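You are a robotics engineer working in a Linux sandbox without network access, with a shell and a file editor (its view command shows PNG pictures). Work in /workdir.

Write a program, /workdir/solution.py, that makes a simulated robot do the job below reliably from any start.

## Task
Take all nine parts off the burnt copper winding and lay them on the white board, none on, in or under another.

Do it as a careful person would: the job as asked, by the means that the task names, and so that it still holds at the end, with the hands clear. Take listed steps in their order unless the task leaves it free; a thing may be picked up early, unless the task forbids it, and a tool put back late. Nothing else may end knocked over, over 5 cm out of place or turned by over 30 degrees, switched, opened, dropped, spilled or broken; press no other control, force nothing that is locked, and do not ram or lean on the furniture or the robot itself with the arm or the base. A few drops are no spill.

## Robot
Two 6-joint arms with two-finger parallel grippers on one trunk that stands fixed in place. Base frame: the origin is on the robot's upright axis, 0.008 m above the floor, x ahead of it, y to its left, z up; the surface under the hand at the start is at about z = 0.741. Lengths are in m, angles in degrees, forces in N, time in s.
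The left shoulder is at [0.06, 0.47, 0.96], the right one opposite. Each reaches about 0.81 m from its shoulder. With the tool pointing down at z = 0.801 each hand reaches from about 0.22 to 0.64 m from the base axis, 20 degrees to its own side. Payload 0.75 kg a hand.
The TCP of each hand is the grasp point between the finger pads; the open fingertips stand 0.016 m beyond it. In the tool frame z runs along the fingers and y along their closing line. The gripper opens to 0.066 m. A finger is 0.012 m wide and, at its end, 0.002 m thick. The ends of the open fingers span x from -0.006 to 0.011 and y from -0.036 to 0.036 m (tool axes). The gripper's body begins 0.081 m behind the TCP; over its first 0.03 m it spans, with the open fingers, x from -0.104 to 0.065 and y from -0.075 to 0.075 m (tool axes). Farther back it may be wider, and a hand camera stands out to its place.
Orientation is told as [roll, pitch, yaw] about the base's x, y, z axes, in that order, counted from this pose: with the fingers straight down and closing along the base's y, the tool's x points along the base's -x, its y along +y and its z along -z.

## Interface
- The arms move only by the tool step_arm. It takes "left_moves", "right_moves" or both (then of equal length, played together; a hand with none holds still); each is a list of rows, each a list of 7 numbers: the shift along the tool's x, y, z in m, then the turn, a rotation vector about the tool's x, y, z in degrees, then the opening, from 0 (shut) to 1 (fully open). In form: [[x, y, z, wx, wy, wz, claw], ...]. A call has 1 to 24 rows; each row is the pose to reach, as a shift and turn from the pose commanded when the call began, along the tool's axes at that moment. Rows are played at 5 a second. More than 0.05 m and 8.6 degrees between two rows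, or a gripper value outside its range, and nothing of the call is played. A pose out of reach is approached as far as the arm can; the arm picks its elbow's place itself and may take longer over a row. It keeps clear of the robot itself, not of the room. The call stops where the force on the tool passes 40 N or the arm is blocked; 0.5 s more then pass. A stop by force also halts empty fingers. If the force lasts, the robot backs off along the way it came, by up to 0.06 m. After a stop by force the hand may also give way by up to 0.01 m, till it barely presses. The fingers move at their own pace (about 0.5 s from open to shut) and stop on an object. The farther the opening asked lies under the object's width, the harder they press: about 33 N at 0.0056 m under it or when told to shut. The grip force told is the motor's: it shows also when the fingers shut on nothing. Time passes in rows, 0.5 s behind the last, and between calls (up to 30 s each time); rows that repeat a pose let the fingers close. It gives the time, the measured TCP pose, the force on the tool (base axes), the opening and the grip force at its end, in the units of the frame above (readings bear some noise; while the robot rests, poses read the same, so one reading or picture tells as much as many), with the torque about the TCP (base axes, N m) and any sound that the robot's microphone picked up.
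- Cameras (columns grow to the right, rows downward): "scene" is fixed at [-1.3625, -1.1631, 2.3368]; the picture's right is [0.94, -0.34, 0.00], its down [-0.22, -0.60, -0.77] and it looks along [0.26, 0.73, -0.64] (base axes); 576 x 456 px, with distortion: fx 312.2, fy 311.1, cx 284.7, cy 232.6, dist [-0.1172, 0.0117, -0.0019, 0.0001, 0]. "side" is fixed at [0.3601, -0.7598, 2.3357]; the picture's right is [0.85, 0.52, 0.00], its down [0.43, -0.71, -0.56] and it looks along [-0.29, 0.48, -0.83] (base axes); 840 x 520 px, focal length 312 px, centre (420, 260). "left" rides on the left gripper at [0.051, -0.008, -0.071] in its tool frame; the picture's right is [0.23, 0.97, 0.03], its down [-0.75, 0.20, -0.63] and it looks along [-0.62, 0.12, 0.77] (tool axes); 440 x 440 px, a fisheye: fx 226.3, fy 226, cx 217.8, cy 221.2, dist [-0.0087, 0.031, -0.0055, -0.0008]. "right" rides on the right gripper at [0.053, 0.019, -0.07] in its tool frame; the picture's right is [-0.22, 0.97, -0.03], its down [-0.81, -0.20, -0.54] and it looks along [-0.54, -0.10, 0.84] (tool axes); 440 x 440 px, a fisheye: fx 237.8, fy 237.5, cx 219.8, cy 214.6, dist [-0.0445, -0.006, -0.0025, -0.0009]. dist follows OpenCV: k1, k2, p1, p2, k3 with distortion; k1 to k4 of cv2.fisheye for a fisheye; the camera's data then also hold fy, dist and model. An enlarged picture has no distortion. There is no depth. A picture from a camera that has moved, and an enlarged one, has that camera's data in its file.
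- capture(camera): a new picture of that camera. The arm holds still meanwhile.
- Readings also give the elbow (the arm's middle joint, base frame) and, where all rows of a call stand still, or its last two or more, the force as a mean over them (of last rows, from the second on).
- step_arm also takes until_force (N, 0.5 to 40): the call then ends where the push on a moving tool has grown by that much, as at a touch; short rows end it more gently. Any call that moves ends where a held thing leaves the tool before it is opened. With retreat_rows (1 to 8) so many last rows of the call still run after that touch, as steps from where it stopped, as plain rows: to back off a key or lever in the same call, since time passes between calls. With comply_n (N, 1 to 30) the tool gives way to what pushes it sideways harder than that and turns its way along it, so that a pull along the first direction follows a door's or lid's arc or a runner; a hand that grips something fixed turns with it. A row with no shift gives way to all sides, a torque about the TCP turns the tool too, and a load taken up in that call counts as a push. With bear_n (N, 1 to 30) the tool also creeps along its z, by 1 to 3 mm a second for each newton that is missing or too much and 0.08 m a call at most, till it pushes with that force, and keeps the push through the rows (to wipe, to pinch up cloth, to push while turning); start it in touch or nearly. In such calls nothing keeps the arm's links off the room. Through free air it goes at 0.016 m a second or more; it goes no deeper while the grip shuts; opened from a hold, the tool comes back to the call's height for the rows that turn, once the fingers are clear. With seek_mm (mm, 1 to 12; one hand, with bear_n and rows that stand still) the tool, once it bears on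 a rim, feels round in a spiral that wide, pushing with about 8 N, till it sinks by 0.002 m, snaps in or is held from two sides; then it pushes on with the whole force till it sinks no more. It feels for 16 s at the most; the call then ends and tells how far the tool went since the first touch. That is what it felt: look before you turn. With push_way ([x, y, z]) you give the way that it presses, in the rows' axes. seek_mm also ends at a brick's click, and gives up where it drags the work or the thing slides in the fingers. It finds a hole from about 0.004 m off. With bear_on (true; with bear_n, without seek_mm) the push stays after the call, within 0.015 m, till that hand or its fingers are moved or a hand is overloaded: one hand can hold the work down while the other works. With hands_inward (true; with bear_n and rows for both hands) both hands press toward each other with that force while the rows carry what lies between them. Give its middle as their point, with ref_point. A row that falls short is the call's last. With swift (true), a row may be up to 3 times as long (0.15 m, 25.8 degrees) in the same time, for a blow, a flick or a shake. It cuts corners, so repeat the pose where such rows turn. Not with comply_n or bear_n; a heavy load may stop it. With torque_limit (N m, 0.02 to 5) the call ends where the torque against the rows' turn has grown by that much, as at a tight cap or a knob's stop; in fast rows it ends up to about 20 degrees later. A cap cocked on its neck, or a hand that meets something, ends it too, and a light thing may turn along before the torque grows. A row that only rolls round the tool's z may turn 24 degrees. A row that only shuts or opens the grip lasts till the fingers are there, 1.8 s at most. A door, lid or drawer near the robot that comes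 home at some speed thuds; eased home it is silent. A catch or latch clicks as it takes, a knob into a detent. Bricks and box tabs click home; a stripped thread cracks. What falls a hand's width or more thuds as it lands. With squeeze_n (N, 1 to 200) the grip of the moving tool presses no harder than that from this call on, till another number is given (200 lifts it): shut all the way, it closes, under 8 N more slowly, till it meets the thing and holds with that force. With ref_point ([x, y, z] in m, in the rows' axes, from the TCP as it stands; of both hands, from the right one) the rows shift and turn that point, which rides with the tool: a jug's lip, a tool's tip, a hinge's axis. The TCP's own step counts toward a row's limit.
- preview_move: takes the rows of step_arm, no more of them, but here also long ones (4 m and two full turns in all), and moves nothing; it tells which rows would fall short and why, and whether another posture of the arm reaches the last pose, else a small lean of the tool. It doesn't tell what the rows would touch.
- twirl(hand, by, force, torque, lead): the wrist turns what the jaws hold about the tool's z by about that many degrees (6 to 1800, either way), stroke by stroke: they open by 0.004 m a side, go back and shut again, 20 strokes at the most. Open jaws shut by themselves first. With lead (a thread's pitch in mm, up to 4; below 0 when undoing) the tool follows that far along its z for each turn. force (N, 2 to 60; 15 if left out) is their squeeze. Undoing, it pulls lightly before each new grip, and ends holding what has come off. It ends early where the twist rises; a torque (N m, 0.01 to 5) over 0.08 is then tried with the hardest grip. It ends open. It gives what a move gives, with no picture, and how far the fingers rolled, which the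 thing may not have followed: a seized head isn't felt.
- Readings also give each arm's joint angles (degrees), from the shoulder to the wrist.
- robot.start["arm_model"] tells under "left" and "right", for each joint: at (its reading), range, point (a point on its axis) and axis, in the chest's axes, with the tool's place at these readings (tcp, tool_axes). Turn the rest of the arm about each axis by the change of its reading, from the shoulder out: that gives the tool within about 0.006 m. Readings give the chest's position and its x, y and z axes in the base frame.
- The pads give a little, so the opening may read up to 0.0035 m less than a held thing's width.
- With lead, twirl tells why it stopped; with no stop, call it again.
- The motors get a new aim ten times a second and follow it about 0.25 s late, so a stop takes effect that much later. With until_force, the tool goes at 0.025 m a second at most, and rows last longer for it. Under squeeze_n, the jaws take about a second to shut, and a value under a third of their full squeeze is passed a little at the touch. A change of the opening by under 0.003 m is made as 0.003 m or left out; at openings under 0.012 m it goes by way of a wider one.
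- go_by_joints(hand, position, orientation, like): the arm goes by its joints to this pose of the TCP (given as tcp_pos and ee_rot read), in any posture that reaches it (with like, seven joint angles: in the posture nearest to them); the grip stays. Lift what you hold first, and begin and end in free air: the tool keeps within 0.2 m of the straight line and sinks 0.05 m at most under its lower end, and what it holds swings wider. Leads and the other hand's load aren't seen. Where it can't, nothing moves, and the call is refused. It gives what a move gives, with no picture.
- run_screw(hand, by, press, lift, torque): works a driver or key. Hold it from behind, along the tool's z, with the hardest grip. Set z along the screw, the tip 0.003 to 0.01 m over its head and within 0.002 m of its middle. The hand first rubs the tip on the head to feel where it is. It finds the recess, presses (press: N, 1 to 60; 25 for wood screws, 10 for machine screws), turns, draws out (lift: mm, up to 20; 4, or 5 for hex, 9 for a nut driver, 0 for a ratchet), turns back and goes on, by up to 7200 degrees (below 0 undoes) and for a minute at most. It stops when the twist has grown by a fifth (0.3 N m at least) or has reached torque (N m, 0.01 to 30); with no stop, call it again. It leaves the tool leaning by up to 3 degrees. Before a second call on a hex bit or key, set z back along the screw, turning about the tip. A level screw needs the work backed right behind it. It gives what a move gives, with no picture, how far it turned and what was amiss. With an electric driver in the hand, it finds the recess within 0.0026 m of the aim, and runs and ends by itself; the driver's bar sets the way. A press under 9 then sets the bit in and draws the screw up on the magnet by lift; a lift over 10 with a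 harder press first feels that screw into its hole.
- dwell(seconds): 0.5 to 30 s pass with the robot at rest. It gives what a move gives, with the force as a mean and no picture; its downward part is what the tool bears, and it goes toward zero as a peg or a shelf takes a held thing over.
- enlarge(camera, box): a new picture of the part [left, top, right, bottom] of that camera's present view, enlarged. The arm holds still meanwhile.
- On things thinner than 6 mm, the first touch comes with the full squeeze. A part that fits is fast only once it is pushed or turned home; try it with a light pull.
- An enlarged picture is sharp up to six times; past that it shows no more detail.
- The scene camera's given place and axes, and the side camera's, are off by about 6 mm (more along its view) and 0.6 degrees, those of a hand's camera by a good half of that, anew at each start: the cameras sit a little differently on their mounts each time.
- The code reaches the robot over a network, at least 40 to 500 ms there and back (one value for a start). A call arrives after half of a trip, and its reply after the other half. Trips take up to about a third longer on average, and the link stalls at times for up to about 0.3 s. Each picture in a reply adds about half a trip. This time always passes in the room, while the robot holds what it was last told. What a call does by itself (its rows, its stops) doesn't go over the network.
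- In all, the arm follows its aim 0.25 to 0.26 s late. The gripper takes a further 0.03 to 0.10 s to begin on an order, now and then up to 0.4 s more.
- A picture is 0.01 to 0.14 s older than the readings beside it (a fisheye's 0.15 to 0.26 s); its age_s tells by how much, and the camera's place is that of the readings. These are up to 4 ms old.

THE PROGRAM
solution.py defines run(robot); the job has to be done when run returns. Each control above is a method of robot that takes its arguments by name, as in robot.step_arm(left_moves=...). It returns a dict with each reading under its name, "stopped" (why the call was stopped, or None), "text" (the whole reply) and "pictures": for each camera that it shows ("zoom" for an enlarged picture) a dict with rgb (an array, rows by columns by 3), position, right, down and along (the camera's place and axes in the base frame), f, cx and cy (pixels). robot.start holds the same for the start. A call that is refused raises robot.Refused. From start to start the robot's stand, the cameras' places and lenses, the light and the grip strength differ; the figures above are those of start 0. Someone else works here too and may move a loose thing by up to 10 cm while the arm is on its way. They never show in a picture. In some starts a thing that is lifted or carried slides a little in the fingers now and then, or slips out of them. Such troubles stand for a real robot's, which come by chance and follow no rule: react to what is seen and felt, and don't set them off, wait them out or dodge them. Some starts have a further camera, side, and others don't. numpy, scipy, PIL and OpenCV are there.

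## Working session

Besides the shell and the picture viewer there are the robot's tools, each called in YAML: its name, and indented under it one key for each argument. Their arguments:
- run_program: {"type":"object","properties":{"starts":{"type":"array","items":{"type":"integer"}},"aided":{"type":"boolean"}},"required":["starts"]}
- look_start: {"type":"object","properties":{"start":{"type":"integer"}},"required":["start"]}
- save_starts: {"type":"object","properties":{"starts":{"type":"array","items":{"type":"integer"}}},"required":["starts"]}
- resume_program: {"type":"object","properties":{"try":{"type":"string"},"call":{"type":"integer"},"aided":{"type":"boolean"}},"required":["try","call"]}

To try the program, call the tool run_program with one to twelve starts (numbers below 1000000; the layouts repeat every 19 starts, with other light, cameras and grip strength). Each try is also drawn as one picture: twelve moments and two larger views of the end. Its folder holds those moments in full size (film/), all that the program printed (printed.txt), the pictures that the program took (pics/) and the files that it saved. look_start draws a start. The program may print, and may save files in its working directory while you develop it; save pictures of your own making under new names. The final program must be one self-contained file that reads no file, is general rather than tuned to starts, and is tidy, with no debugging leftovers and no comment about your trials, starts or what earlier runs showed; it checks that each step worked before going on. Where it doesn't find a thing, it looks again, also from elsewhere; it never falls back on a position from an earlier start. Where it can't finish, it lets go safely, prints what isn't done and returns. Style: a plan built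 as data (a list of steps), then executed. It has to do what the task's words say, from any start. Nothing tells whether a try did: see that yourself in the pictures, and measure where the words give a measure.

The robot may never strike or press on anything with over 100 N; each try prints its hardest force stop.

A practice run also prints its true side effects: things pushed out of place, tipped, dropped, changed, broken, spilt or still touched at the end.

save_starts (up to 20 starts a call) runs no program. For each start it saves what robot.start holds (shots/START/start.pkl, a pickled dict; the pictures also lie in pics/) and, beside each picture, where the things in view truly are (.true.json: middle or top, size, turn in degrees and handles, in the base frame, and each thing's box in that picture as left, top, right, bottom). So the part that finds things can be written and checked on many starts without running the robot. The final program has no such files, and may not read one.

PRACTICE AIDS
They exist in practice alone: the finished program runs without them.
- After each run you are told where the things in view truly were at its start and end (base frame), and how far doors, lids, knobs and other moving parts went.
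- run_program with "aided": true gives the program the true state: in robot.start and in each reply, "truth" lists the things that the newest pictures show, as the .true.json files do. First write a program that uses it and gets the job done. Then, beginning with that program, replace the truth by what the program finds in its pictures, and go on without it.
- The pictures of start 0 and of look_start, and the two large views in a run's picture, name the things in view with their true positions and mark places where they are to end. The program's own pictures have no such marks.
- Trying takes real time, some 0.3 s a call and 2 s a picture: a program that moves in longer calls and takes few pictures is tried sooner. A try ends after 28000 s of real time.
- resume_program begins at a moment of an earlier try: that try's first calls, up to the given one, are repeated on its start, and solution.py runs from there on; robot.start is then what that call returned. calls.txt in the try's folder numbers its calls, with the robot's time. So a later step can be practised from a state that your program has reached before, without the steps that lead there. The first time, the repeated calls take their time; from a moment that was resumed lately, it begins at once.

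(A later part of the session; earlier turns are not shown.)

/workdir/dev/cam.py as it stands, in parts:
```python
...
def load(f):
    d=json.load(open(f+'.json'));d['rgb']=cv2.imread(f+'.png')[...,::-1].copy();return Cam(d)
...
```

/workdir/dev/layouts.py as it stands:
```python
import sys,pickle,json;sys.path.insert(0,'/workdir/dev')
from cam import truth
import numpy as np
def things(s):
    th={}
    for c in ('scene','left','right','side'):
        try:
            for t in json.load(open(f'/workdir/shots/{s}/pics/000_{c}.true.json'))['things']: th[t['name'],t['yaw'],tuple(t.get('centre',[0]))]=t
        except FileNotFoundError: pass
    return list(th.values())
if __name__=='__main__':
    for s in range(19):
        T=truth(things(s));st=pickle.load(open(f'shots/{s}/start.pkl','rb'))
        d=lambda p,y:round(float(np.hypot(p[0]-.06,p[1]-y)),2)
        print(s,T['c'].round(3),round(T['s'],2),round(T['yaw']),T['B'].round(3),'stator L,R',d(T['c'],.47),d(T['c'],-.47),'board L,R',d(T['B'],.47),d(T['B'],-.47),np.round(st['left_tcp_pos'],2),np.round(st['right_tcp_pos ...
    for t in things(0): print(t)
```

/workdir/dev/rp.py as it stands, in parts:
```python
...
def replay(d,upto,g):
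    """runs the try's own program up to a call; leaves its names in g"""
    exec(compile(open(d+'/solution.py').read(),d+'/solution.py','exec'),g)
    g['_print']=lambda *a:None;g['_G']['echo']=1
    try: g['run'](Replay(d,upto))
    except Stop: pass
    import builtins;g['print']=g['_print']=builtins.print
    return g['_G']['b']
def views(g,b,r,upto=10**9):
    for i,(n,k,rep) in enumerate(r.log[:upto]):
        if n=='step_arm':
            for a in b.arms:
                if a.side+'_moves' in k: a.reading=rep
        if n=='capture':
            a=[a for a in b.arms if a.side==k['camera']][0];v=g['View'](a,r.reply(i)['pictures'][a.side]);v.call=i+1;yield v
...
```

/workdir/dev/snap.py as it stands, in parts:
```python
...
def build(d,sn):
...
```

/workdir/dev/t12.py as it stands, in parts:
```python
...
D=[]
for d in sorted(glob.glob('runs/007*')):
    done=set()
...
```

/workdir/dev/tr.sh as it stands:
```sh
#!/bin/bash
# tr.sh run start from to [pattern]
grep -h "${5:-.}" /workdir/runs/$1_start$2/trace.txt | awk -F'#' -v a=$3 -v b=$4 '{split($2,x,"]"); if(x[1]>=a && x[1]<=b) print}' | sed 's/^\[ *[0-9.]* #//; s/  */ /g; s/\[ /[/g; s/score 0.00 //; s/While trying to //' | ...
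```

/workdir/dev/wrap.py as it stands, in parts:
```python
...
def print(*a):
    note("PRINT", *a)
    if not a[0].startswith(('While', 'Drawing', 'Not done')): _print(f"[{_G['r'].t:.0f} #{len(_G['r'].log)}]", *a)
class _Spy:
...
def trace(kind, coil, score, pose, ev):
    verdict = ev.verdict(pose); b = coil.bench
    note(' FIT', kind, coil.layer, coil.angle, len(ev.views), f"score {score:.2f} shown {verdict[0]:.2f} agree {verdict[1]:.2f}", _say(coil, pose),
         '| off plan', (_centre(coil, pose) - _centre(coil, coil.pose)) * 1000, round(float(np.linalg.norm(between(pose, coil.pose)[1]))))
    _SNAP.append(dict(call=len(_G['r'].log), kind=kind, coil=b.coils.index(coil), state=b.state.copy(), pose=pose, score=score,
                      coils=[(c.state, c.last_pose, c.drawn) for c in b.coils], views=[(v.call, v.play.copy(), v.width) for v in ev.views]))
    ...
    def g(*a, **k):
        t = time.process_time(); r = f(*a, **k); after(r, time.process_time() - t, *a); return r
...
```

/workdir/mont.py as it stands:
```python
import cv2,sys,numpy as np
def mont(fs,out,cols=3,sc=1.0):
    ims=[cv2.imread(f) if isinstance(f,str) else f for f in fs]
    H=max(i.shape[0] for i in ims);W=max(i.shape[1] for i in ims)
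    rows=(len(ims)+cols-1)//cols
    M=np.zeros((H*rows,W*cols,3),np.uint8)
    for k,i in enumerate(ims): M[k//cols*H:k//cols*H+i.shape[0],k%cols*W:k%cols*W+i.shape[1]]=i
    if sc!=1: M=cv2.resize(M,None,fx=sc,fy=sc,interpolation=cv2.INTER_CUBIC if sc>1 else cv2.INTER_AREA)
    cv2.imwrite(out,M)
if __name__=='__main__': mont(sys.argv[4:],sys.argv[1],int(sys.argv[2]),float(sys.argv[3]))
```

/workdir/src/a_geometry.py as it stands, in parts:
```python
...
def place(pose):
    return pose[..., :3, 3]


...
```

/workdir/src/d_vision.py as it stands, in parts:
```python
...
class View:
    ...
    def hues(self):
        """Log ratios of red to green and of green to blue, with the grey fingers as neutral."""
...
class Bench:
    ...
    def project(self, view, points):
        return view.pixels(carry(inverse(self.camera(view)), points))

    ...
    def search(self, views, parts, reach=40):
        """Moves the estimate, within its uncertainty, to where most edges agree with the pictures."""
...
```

View /workdir/tmp/m.png

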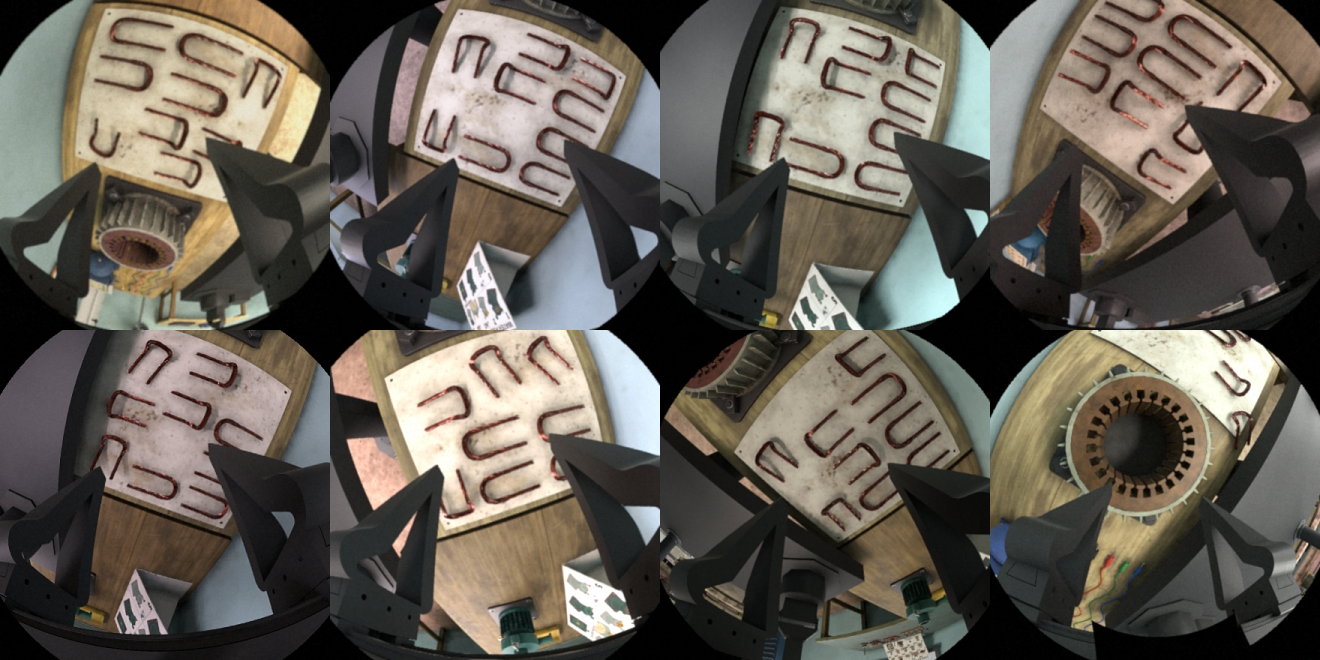

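```bash
cd /workdir && dev/tr.sh 007 2 450 512 "FIT\|PLAN\|LAY\|PRINT" | head -16; cat > dev/t13.py <<'E'
# tilt of the held coil at the look before laying, against the truth
import re,sys,glob,pickle,numpy as np
for d in sorted(glob.glob(f'runs/{sys.argv[1]}*')):
    st,log=pickle.load(open(d+'/log.pkl','rb'));out=[];pend=None
    for l in open(d+'/trace.txt'):
        m=re.search(r'PLAN (\w+) (\d+) (\w+) .* i (\d+) depth ([\d.]+)',l)
        if m: k=m
        m=re.search(r'LAY .* drop (-?\d+) .*face (\S+)',l)
        if m: pend=m
        m=re.search(r'#(\d+)\] +look (\w+)',l)
        if m and pend:
            i=int(m[1]);T=[t for t in log[i-1][2]['truth'] if 'coil' in t['name']]
            p=[e[2][m[2]+'_tcp_pos'] for e in log[:i] if e[0]=='step_arm'][-1]
            t=min(T,key=lambda t:np.linalg.norm(np.array(t['centre'])-p))
            if k[3]!='seated': out.append(f"{k[1][0]}{k[4]}/{pend[2]}:{t['tilt']}")
            pend=None
    print(d[-7:],*out[:12])
E
python dev/t13.py 007
```

```text
452] FIT flat lower 180 2 score 0.45 shown 1.00 agree 1.00 c [570.1 -120.2 765.4] dir 5 tilt 91 face 1.00 | true lower d [-3.9 1.8 -0.6] yaw 6.0 tilt 90 | off plan [131.8 -33.8 -0. ] 166
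452] PLAN lower 180 flat close right i 28 depth 16.0 lean 29 beta 0 [35.6 69.1 44. -17.2 40.7 -47.5] 0.9s
454] FIT near lower 180 1 shown 0.69 agree 1.00 c [571.8 -120.9 765.4] dir 7 tilt 91 face 1.00 | true lower d [-2.2 1.1 -0.6] yaw 6.0 tilt 90 | off plan [1.6 -0.7 0. ] 2
463] LAY cost 0.9 rows 6 lean 29 drop 0 [575. -120.3 765.4] face 1.0 [35.2 70. 42. -16.3 41.3 -49.3]
475] FIT flat lower 180 2 score 0.11 shown 0.44 agree 0.79 c [564.6 -207.7 765.7] dir -176 tilt 91 face 1.00 | true upper d [-6.4 3.3 8.7] yaw 6.0 tilt 89 | off plan [-10.4 -87.4 0.3] 178
478] FIT flat lower 180 3 score 0.21 shown 1.00 agree 0.84 c [593. -118.1 754.1] dir 1 tilt 74 face -0.96 | true lower d [-4. 1.9 -21.9] yaw 5.0 tilt 127 | off plan [18. 2.3 -11.3] 179
478] FIT free lower 180 3 score 0.52 shown 1.00 agree 1.00 c [595.8 -118.1 773.5] dir 6 tilt 129 face 0.78 | true lower d [-1.2 1.9 -2.5] yaw 5.0 tilt 127 | off plan [20.8 2.2 8.1] 38
480] FIT flat lower 180 4 score 0.18 shown 1.00 agree 0.91 c [232.6 -27.8 754.1] dir -55 tilt 74 face -0.96 | true lower d [-0.4 6.2 4.1] yaw -48.0 tilt 67 | off plan [-363.2 90.3 -19.4] 170
480] FIT free lower 180 4 score 0.49 shown 1.00 agree 1.00 c [408.6 -421. 785.5] dir 52 tilt 51 face -0.35 | true upper d [-8.4 -108. 30.5] yaw -174.0 tilt 87 | off plan [-187.1 -302.9 12. ] 137
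482] FIT flat lower 180 5 score 0.23 shown 1.00 agree 0.91 c [232.4 -28.1 753.7] dir -55 tilt 74 face -0.96 | true lower d [-0.6 5.9 3.7] yaw -48.0 tilt 67 | off plan [-176.2 392.9 -31.8] 145
482] FIT free lower 180 5 score 0.43 shown 1.00 agree 0.93 c [598.1 -118.2 772.3] dir 8 tilt 131 face 0.75 | true lower d [1.1 1.8 -3.7] yaw 5.0 tilt 127 | off plan [189.6 302.8 -13.1] 139
485] FIT flat lower 180 6 score 0.23 shown 1.00 agree 0.94 c [232.4 -28.5 753.4] dir -53 tilt 74 face -0.96 | true lower d [-0.6 5.5 3.4] yaw -48.0 tilt 67 | off plan [-365.8 89.7 -18.9] 170
485] FIT free lower 180 6 score 0.43 shown 1.00 agree 0.93 c [597.4 -119.2 773.1] dir 7 tilt 131 face 0.76 | true lower d [0.4 0.8 -2.9] yaw 5.0 tilt 127 | off plan [-0.8 -1. 0.8] 1
485] PRINT pack the lower coil from 180 degrees: it does not yet lie flat, free and wholly on the board.
485] PRINT pack the lower coil from 180 degrees: no hand can both grip it and lay it down.
485] PRINT pack the lower coil from 180 degrees: no hand can both grip it and lay it down.
_start0 u46/-1.0:88 u30/1.0:83 u30/1.0:87 u30/1.0:79 l30/1.0:93 l14/-1.0:74 l30/1.0:90 l14/-1.0:73 l34/1.0:76
_start1 u30/1.0:79 u30/1.0:89 u30/1.0:92 u30/1.0:88 l30/1.0:130 l30/1.0:88 l14/-1.0:73 l30/1.0:90 l46/-1.0:74 l30/1.0:92
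start12 u30/1.0:89 u30/1.0:89 u14/-1.0:86 u14/-1.0:87 l30/1.0:91 l30/1.0:94 l30/1.0:90 l46/-1.0:73
_start2 u46/-1.0:88 u14/-1.0:87 u30/1.0:90 u30/1.0:90 l30/1.0:127 l30/1.0:92 l14/-1.0:74 l28/1.0:91 l30/1.0:89 l30/1.0:89 l30/1.0:88 l30/1.0:89
_start3 u14/-1.0:86 u30/1.0:72 u30/1.0:87 u30/1.0:90 u30/1.0:89 l30/1.0:90 l12/1.0:81 l12/1.0:80 l30/1.0:88 l30/1.0:94 l30/1.0:91 l30/1.0:90
_start4 u30/1.0:74 u30/1.0:85 u30/1.0:75 u30/1.0:76 l30/1.0:89 l14/-1.0:73 l14/-1.0:74 l46/-1.0:75
_start5 u16/-1.0:88 u30/1.0:93 u16/-1.0:87 u30/1.0:90 l30/1.0:90 l30/1.0:128 l30/1.0:90 l32/1.0:89 l30/1.0:93 l36/1.0:90 l30/1.0:92
_start6 u30/1.0:76 u30/1.0:89 u30/1.0:75 u30/1.0:90 u30/1.0:73 l30/1.0:95 l14/-1.0:74 l14/-1.0:128 l30/1.0:91 l24/1.0:90 l36/1.0:90 l30/1.0:90
```

```bash
cd /workdir && dev/tr.sh 007 2 430 452; python - <<'E'
import pickle
st,log=pickle.load(open('/workdir/runs/007_start2/log.pkl','rb'))
for i in range(425,482):
    if log[i][0]=='capture': print(i+1,[(t['centre'],t['tilt']) for t in log[i][2]['truth'] if 'lower' in t['name'] and t['tilt']>3])
E
```

```text
430] pick.go r 13 p [324 -470 1134] e [-3.1 0.1 2.6] F [10.9, 0.4, 6.7] w 66.0 
431] pick.go l 14 p [278 157 921] e [1.1 1. 1.9] F [0.3, 0.4, 4.5] w 30.4 
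432] look left True {'stator': 205, 'board': 3} play [0.1 0.8 -1. -0.1 -0.1 -0.5] 0.2s
433] pick.slide l 4 p [288 158 897] e [1.3 0. 2.8] F [0.6, -2.6, 5.7] w 30.4 
434] pick.settle l 1 p [287 158 894] e [0.3 0.2 -0.4] F [0.9, -2.5, 5.8] w 30.4 
435] pick.slide l 5 p [295 159 871] e [-0.9 -0.2 0. ] F [-1.0, -3.2, 11.8] w 30.4 
436] pick.set_opening l 2 p [299 160 872] e [2.5 0.5 0.1] F [1.5, -3.0, 7.2] w 7.5 
437] pick.slide l 16 p [297 159 954] e [1.5 1.3 -1.3] F [1.5, -0.8, -9.6] w 7.3 pop 
437] LAY cost 1.3 rows 6 lean 64 drop 7 [438.3 -86.4 765.4] face 1.0 [-71.5 74.4 49.8 76.6 53.5 155.4]
438] lay.go l 24 p [372 40 962] e [-32.8 109.5 146.2] F [-5.0, 13.2, -1.1] w 7.3 
439] lay.go l 16 p [403 -68 809] e [-1.2 0.8 -6.5] F [-6.8, 17.8, 6.0] w 7.3 
440] look left True {'board': 21} play [0.1 0.8 0.1 -0.3 0. -0.1] 0.2s
441] lay.slide l 3 p [404 -68 788] e [-0.9 0.8 -7.4] F [-6.3, 18.2, 6.0] w 7.3 
442] lay.settle l 1 p [405 -69 790] e [0.1 0.2 -5.1] F [0.8, 0.4, -7.0] w 7.3 
443] lay.settle l 1 p [404 -66 792] e [-0.5 2.4 -3.3] F [7.3, -20.0, -11.2] w 7.3 
444] lay.slide l 3 p [405 -68 781] e [0.2 0.4 3.4] F [-6.9, 18.0, 6.7] w 7.3 
445] lay.set_opening l 2 p [405 -69 781] e [0.3 -0.1 3.5] F [-5.7, 15.5, 6.3] w 22.3 
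446] lay.slide l 5 p [362 -60 798] e [1. 1.8 -2.1] F [5.6, -18.0, -11.1] w 22.3 
447] go l 24 p [464 345 1054] e [136.3 -124.8 -77. ] F [13.6, -7.5, 2.5] w 22.3 
448] go l 14 p [323 473 1135] e [-4.1 2.8 3.9] F [11.2, -2.0, 6.8] w 22.3 
449] go r 15 p [409 -116 920] e [-0.8 -0.5 -0.5] F [-10.1, -11.1, -0.1] w 66.0 
450] look right True {'stator': 24, 'board': 60} play [-0.2 0.4 -1.3 0.1 -0.3 -0.3] 0.2s
451] go r 15 p [377 -106 913] e [-0.6 -1.8 -0.4] F [10.5, 14.2, -2.2] w 66.0 
452] look right True {'stator': 35, 'board': 47} play [-1.3 1.2 0.3 0. 0. 0.3] 0.2s
452] FIT flat lower 180 2 score 0.45 shown 1.00 agree 1.00 c [570.1 -120.2 765.4] dir 5 tilt 91 face 1.00 | true lower d [-3.9 1.8 -0.6] yaw 6.0 tilt 90 | off plan [131.8 -33.8 -0. ] 166
452] PLAN lower 180 flat close right i 28 depth 16.0 lean 29 beta 0 [35.6 69.1 44. -17.2 40.7 -47.5] 0.9s
427 [([0.574, -0.122, 0.766], 90), ([0.588, -0.211, 0.762], 77)]
429 [([0.574, -0.122, 0.766], 90), ([0.588, -0.211, 0.762], 77)]
432 [([0.574, -0.122, 0.766], 90), ([0.588, -0.211, 0.762], 77)]
440 [([0.434, -0.089, 0.802], 84), ([0.574, -0.122, 0.766], 90), ([0.588, -0.211, 0.762], 77)]
450 [([0.233, -0.034, 0.75], 67), ([0.574, -0.122, 0.766], 90), ([0.588, -0.211, 0.762], 77)]
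452 [([0.233, -0.034, 0.75], 67), ([0.574, -0.122, 0.766], 90), ([0.588, -0.211, 0.762], 77)]
454 [([0.233, -0.034, 0.75], 67), ([0.574, -0.122, 0.766], 90), ([0.588, -0.211, 0.762], 77)]
465 [([0.233, -0.034, 0.75], 67), ([0.579, -0.124, 0.8], 91), ([0.588, -0.211, 0.762], 77)]
473 [([0.233, -0.034, 0.75], 67), ([0.597, -0.12, 0.776], 127), ([0.588, -0.211, 0.762], 77)]
475 [([0.233, -0.034, 0.75], 67), ([0.597, -0.12, 0.776], 127), ([0.588, -0.211, 0.762], 77)]
478 [([0.233, -0.034, 0.75], 67), ([0.597, -0.12, 0.776], 127), ([0.588, -0.211, 0.762], 77)]
480 [([0.233, -0.034, 0.75], 67), ([0.597, -0.12, 0.776], 127), ([0.588, -0.211, 0.762], 77)]
482 [([0.233, -0.034, 0.75], 67), ([0.597, -0.12, 0.776], 127), ([0.588, -0.211, 0.762], 77)]
```

```bash
cd /workdir && cat > dev/lays.py <<'E'
import re,sys,glob,numpy as np,collections
R=collections.defaultdict(list)
for f in sorted(glob.glob(f'runs/{sys.argv[1]}*/trace.txt')):
    pend=None
    for l in open(f):
        m=re.search(r'PLAN (\w+) (\d+) (\w+) .* i (\d+) depth ([\d.]+)',l)
        if m: k=m
        m=re.search(r'LAY cost (\S+) rows (\d+) lean (\d+) drop (-?\d+) .*face (\S+)',l)
        if m: pend=m
        m=re.search(r'FIT flat.*yaw \S+ tilt (\d+) \| off plan \[(.*)\] (\d+)',l)
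        if m and pend:
            e=np.hypot(*[float(x) for x in m[2].split()][:2])
            if k[3]=='seated': R[k[1],pend[5]].append((int(pend[3]),(int(pend[2])-6)*4,round(e),'*' if m[1]=='127' else ''))
            else: R['pack',k[1],pend[5]].append((round(e),'*' if m[1]=='127' else ''))
            pend=None
for k in sorted(R): print(k,' '.join('/'.join(map(str,x[:-1]))+x[-1] for x in sorted(R[k])))
E
python dev/lays.py 007; cat dev/t5.py
```

```text
('lower', '-1.0') 20/44/4 21/12/2 21/12/2 28/28/6 35/0/4 35/12/1 35/12/5 35/12/7 39/0/8 41/0/4 42/0/9 49/0/2 49/0/11 49/0/14
('lower', '1.0') 16/60/4 16/60/7 24/60/6 31/44/5 39/28/18* 46/28/4 46/28/5 46/28/180 53/0/2 53/0/3 53/0/5 54/12/2 54/12/4 54/12/6 54/12/12* 54/12/12* 54/28/2 54/28/16* 54/28/211 56/12/2 60/0/3 60/0/3 60/12/4 61/0/27* 64/0/136
('pack', 'lower', '-1.0') 1 1 1 1 1 2 2 2 2 3 3 3*
('pack', 'lower', '1.0') 0 1 1 1 2 2 2 2 2 2 2 3 3 3 3 3* 4 4 4 5 5* 7* 8* 8* 9* 9* 9* 9* 10* 10* 10* 10* 11* 11* 11* 11* 11* 12* 12* 12* 12* 13* 13* 14* 14* 15* 16* 88 120 120 121 127
('pack', 'upper', '-1.0') 0 1 2 2 2 2 3 3
('pack', 'upper', '1.0') 1 1 1 1 2 2 2 2 2 2 3 3 3 3 3 3 3 4 4 4 5 5 5 6 26 95
('upper', '-1.0') 35/0/3 42/0/1 48/0/2 48/0/4 49/0/5 49/0/9 49/0/10 49/0/16
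('upper', '1.0') 33/28/4 40/12/3 40/12/3 41/0/3 41/0/4 41/12/1 41/12/2 41/12/2 41/12/2 41/12/7 47/0/1 47/12/12 48/0/1 48/0/3 48/0/3 48/0/4 48/0/4 48/0/4 48/0/5 48/12/4 48/12/25 53/0/27 53/0/30 53/12/26
import sys,pickle,time;sys.path.insert(0,'/workdir/dev')
from cam import truth,mont
from layouts import things
import glob
for f in sorted(glob.glob('src/[a-h]_*.py')): exec(compile(open(f).read(),f,'exec'))
np.set_printoptions(precision=0,suppress=True,linewidth=200)
class R: pass
def fake(s):
    r=R();r.start=pickle.load(open(f'shots/{s}/start.pkl','rb'));T=truth(things(s));b=Bench(r)
    b.state[:8]=T['B'][2]-.009,*T['c'][:2],T['yaw'],T['s'],*T['B'][:2],T['byaw'];b.found=['stator','board']
    for a in b.arms:a.aim=PARKED.copy()
    return b
ims=[]
for s in map(int,sys.argv[1:]):
    b=fake(s);im=np.full((480,440,3),255,np.uint8);print('start',s)
    px=lambda P:np.rint(np.array([220,240])-1000*carry(inverse(b.board),P)[:,1::-1]).astype(np.int32)
    cv2.rectangle(im,(30,30),(410,450),(0,0,0));cv2.putText(im,str(s),(5,20),0,.7,(0,0,0))
    for c in b.coils:
        for close in (False,True):
            if close and c is b.coils[-1]: continue
            t=time.time()
            try:
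                arm,hold=plan_transfer(b,c,close)
                q=b.joints(arm,c.pose@hold.grip);tool=c.pose@hold.grip;lh=lift_height(b,c)
                arm.aim=PARKED.copy();arm.opening=.03;arm.reading=dict(arm.reading);arm.reading[arm.side+'_gripper_width']=.01
                r1=route(b,arm,b.joints(arm,tool@shift(z=-STAND_OFF)))
                L=plan_laying(b,arm,hold,places(b,c,close))
                arm.aim=b.joints(arm,shift(z=lh)@tool);arm.hold=hold;c.last_pose=c.pose;c.state='held';arm.opening=0
                r2=route(b,arm,b.joints(arm,L.path[0]));top=place(arm.tool(r2))[:,2].max();arm.hold=None
                c.state='flat';c.last_pose=L.pose
                bar=carry(inverse(hold.grip),c.wire[[hold.index]])[0]
                print(c.layer,c.angle,close,arm.side,'i',hold.index,'depth',round(16-bar[2]*1000,1),'lean',round(lean(tool)),'beta',round(np.degrees(np.arcsin(hold.grip[:3,2]@c.tangents[hold.index]))),q,'lift',round(lh,3),'| lay cost',round(L.cost,1),'roll',4*(len(L.path)-6),'lean',round(lean(L.path[-1])),'drop',round((carry(L.path[-1],bar[None])[0,2]-c.points[hold.index,2])*1000),b.joints(arm,L.path[-1]),'top',round(top,2),round(time.time()-t,1))
                cv2.polylines(im,[px(c.points)],False,(0,0,200) if close else (200,200,200) if c is not b.coils[-1] else (0,150,0),10 if close or c is b.coils[-1] else 1)
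            except Trouble as e: print(c,close,e);arm.hold=None
    ims.append(im)
mont(ims,'tmp/m.png',4,.8)
```

```bash
cd /workdir && cat > dev/t14.py <<'E'
from rp import *
out=[]
for d in sorted(glob.glob('runs/007*')):
    n=[int(re.search(r'#(\d+)',l)[1]) for l in open(d+'/trace.txt') if 'STATE' in l][2]
    G={};b=replay(d,n,G)
    out.append((d,dict(call=n,coil=0,state=b.state.copy(),coils=[(c.state,c.last_pose,c.drawn) for c in b.coils],views=[(v.call,v.play.copy(),v.width) for v in b.views[6:]])))
pickle.dump(out,open('tmp/meas.pkl','wb'))
E
time python dev/t14.py; cat > dev/t15.py <<'E'
from snap import *
ims=[]
for d,sn in pickle.load(open('tmp/meas.pkl','rb')):
    b,c,V=build(d,dict(sn,views=sn['views'][4:5]));v=V[0]
    px=np.rint(b.project(v,place(b.stator)[None])[0]).astype(int);sl=np.s_[max(px[1]-130,0):px[1]+130,max(px[0]-130,0):px[0]+130]
    red,yel=(cv2.GaussianBlur(h,(0,0),.7) for h in v.hues());g=lambda a:cv2.cvtColor(np.clip(a*255,0,255).astype(np.uint8),cv2.COLOR_GRAY2BGR)
    ims+=[np.clip(v.raw[...,::-1]*1.5,0,255).astype(np.uint8)[sl],g((red-.65*yel)*1.2+.15)[sl],g((v.copper>0)*v.free*.8+.3*(1-v.free))[sl]]
mont(ims,'tmp/m.png',6)
E
python dev/t15.py
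```

```text
real	1m23.407s
user	1m39.030s
sys	0m0.596s
```

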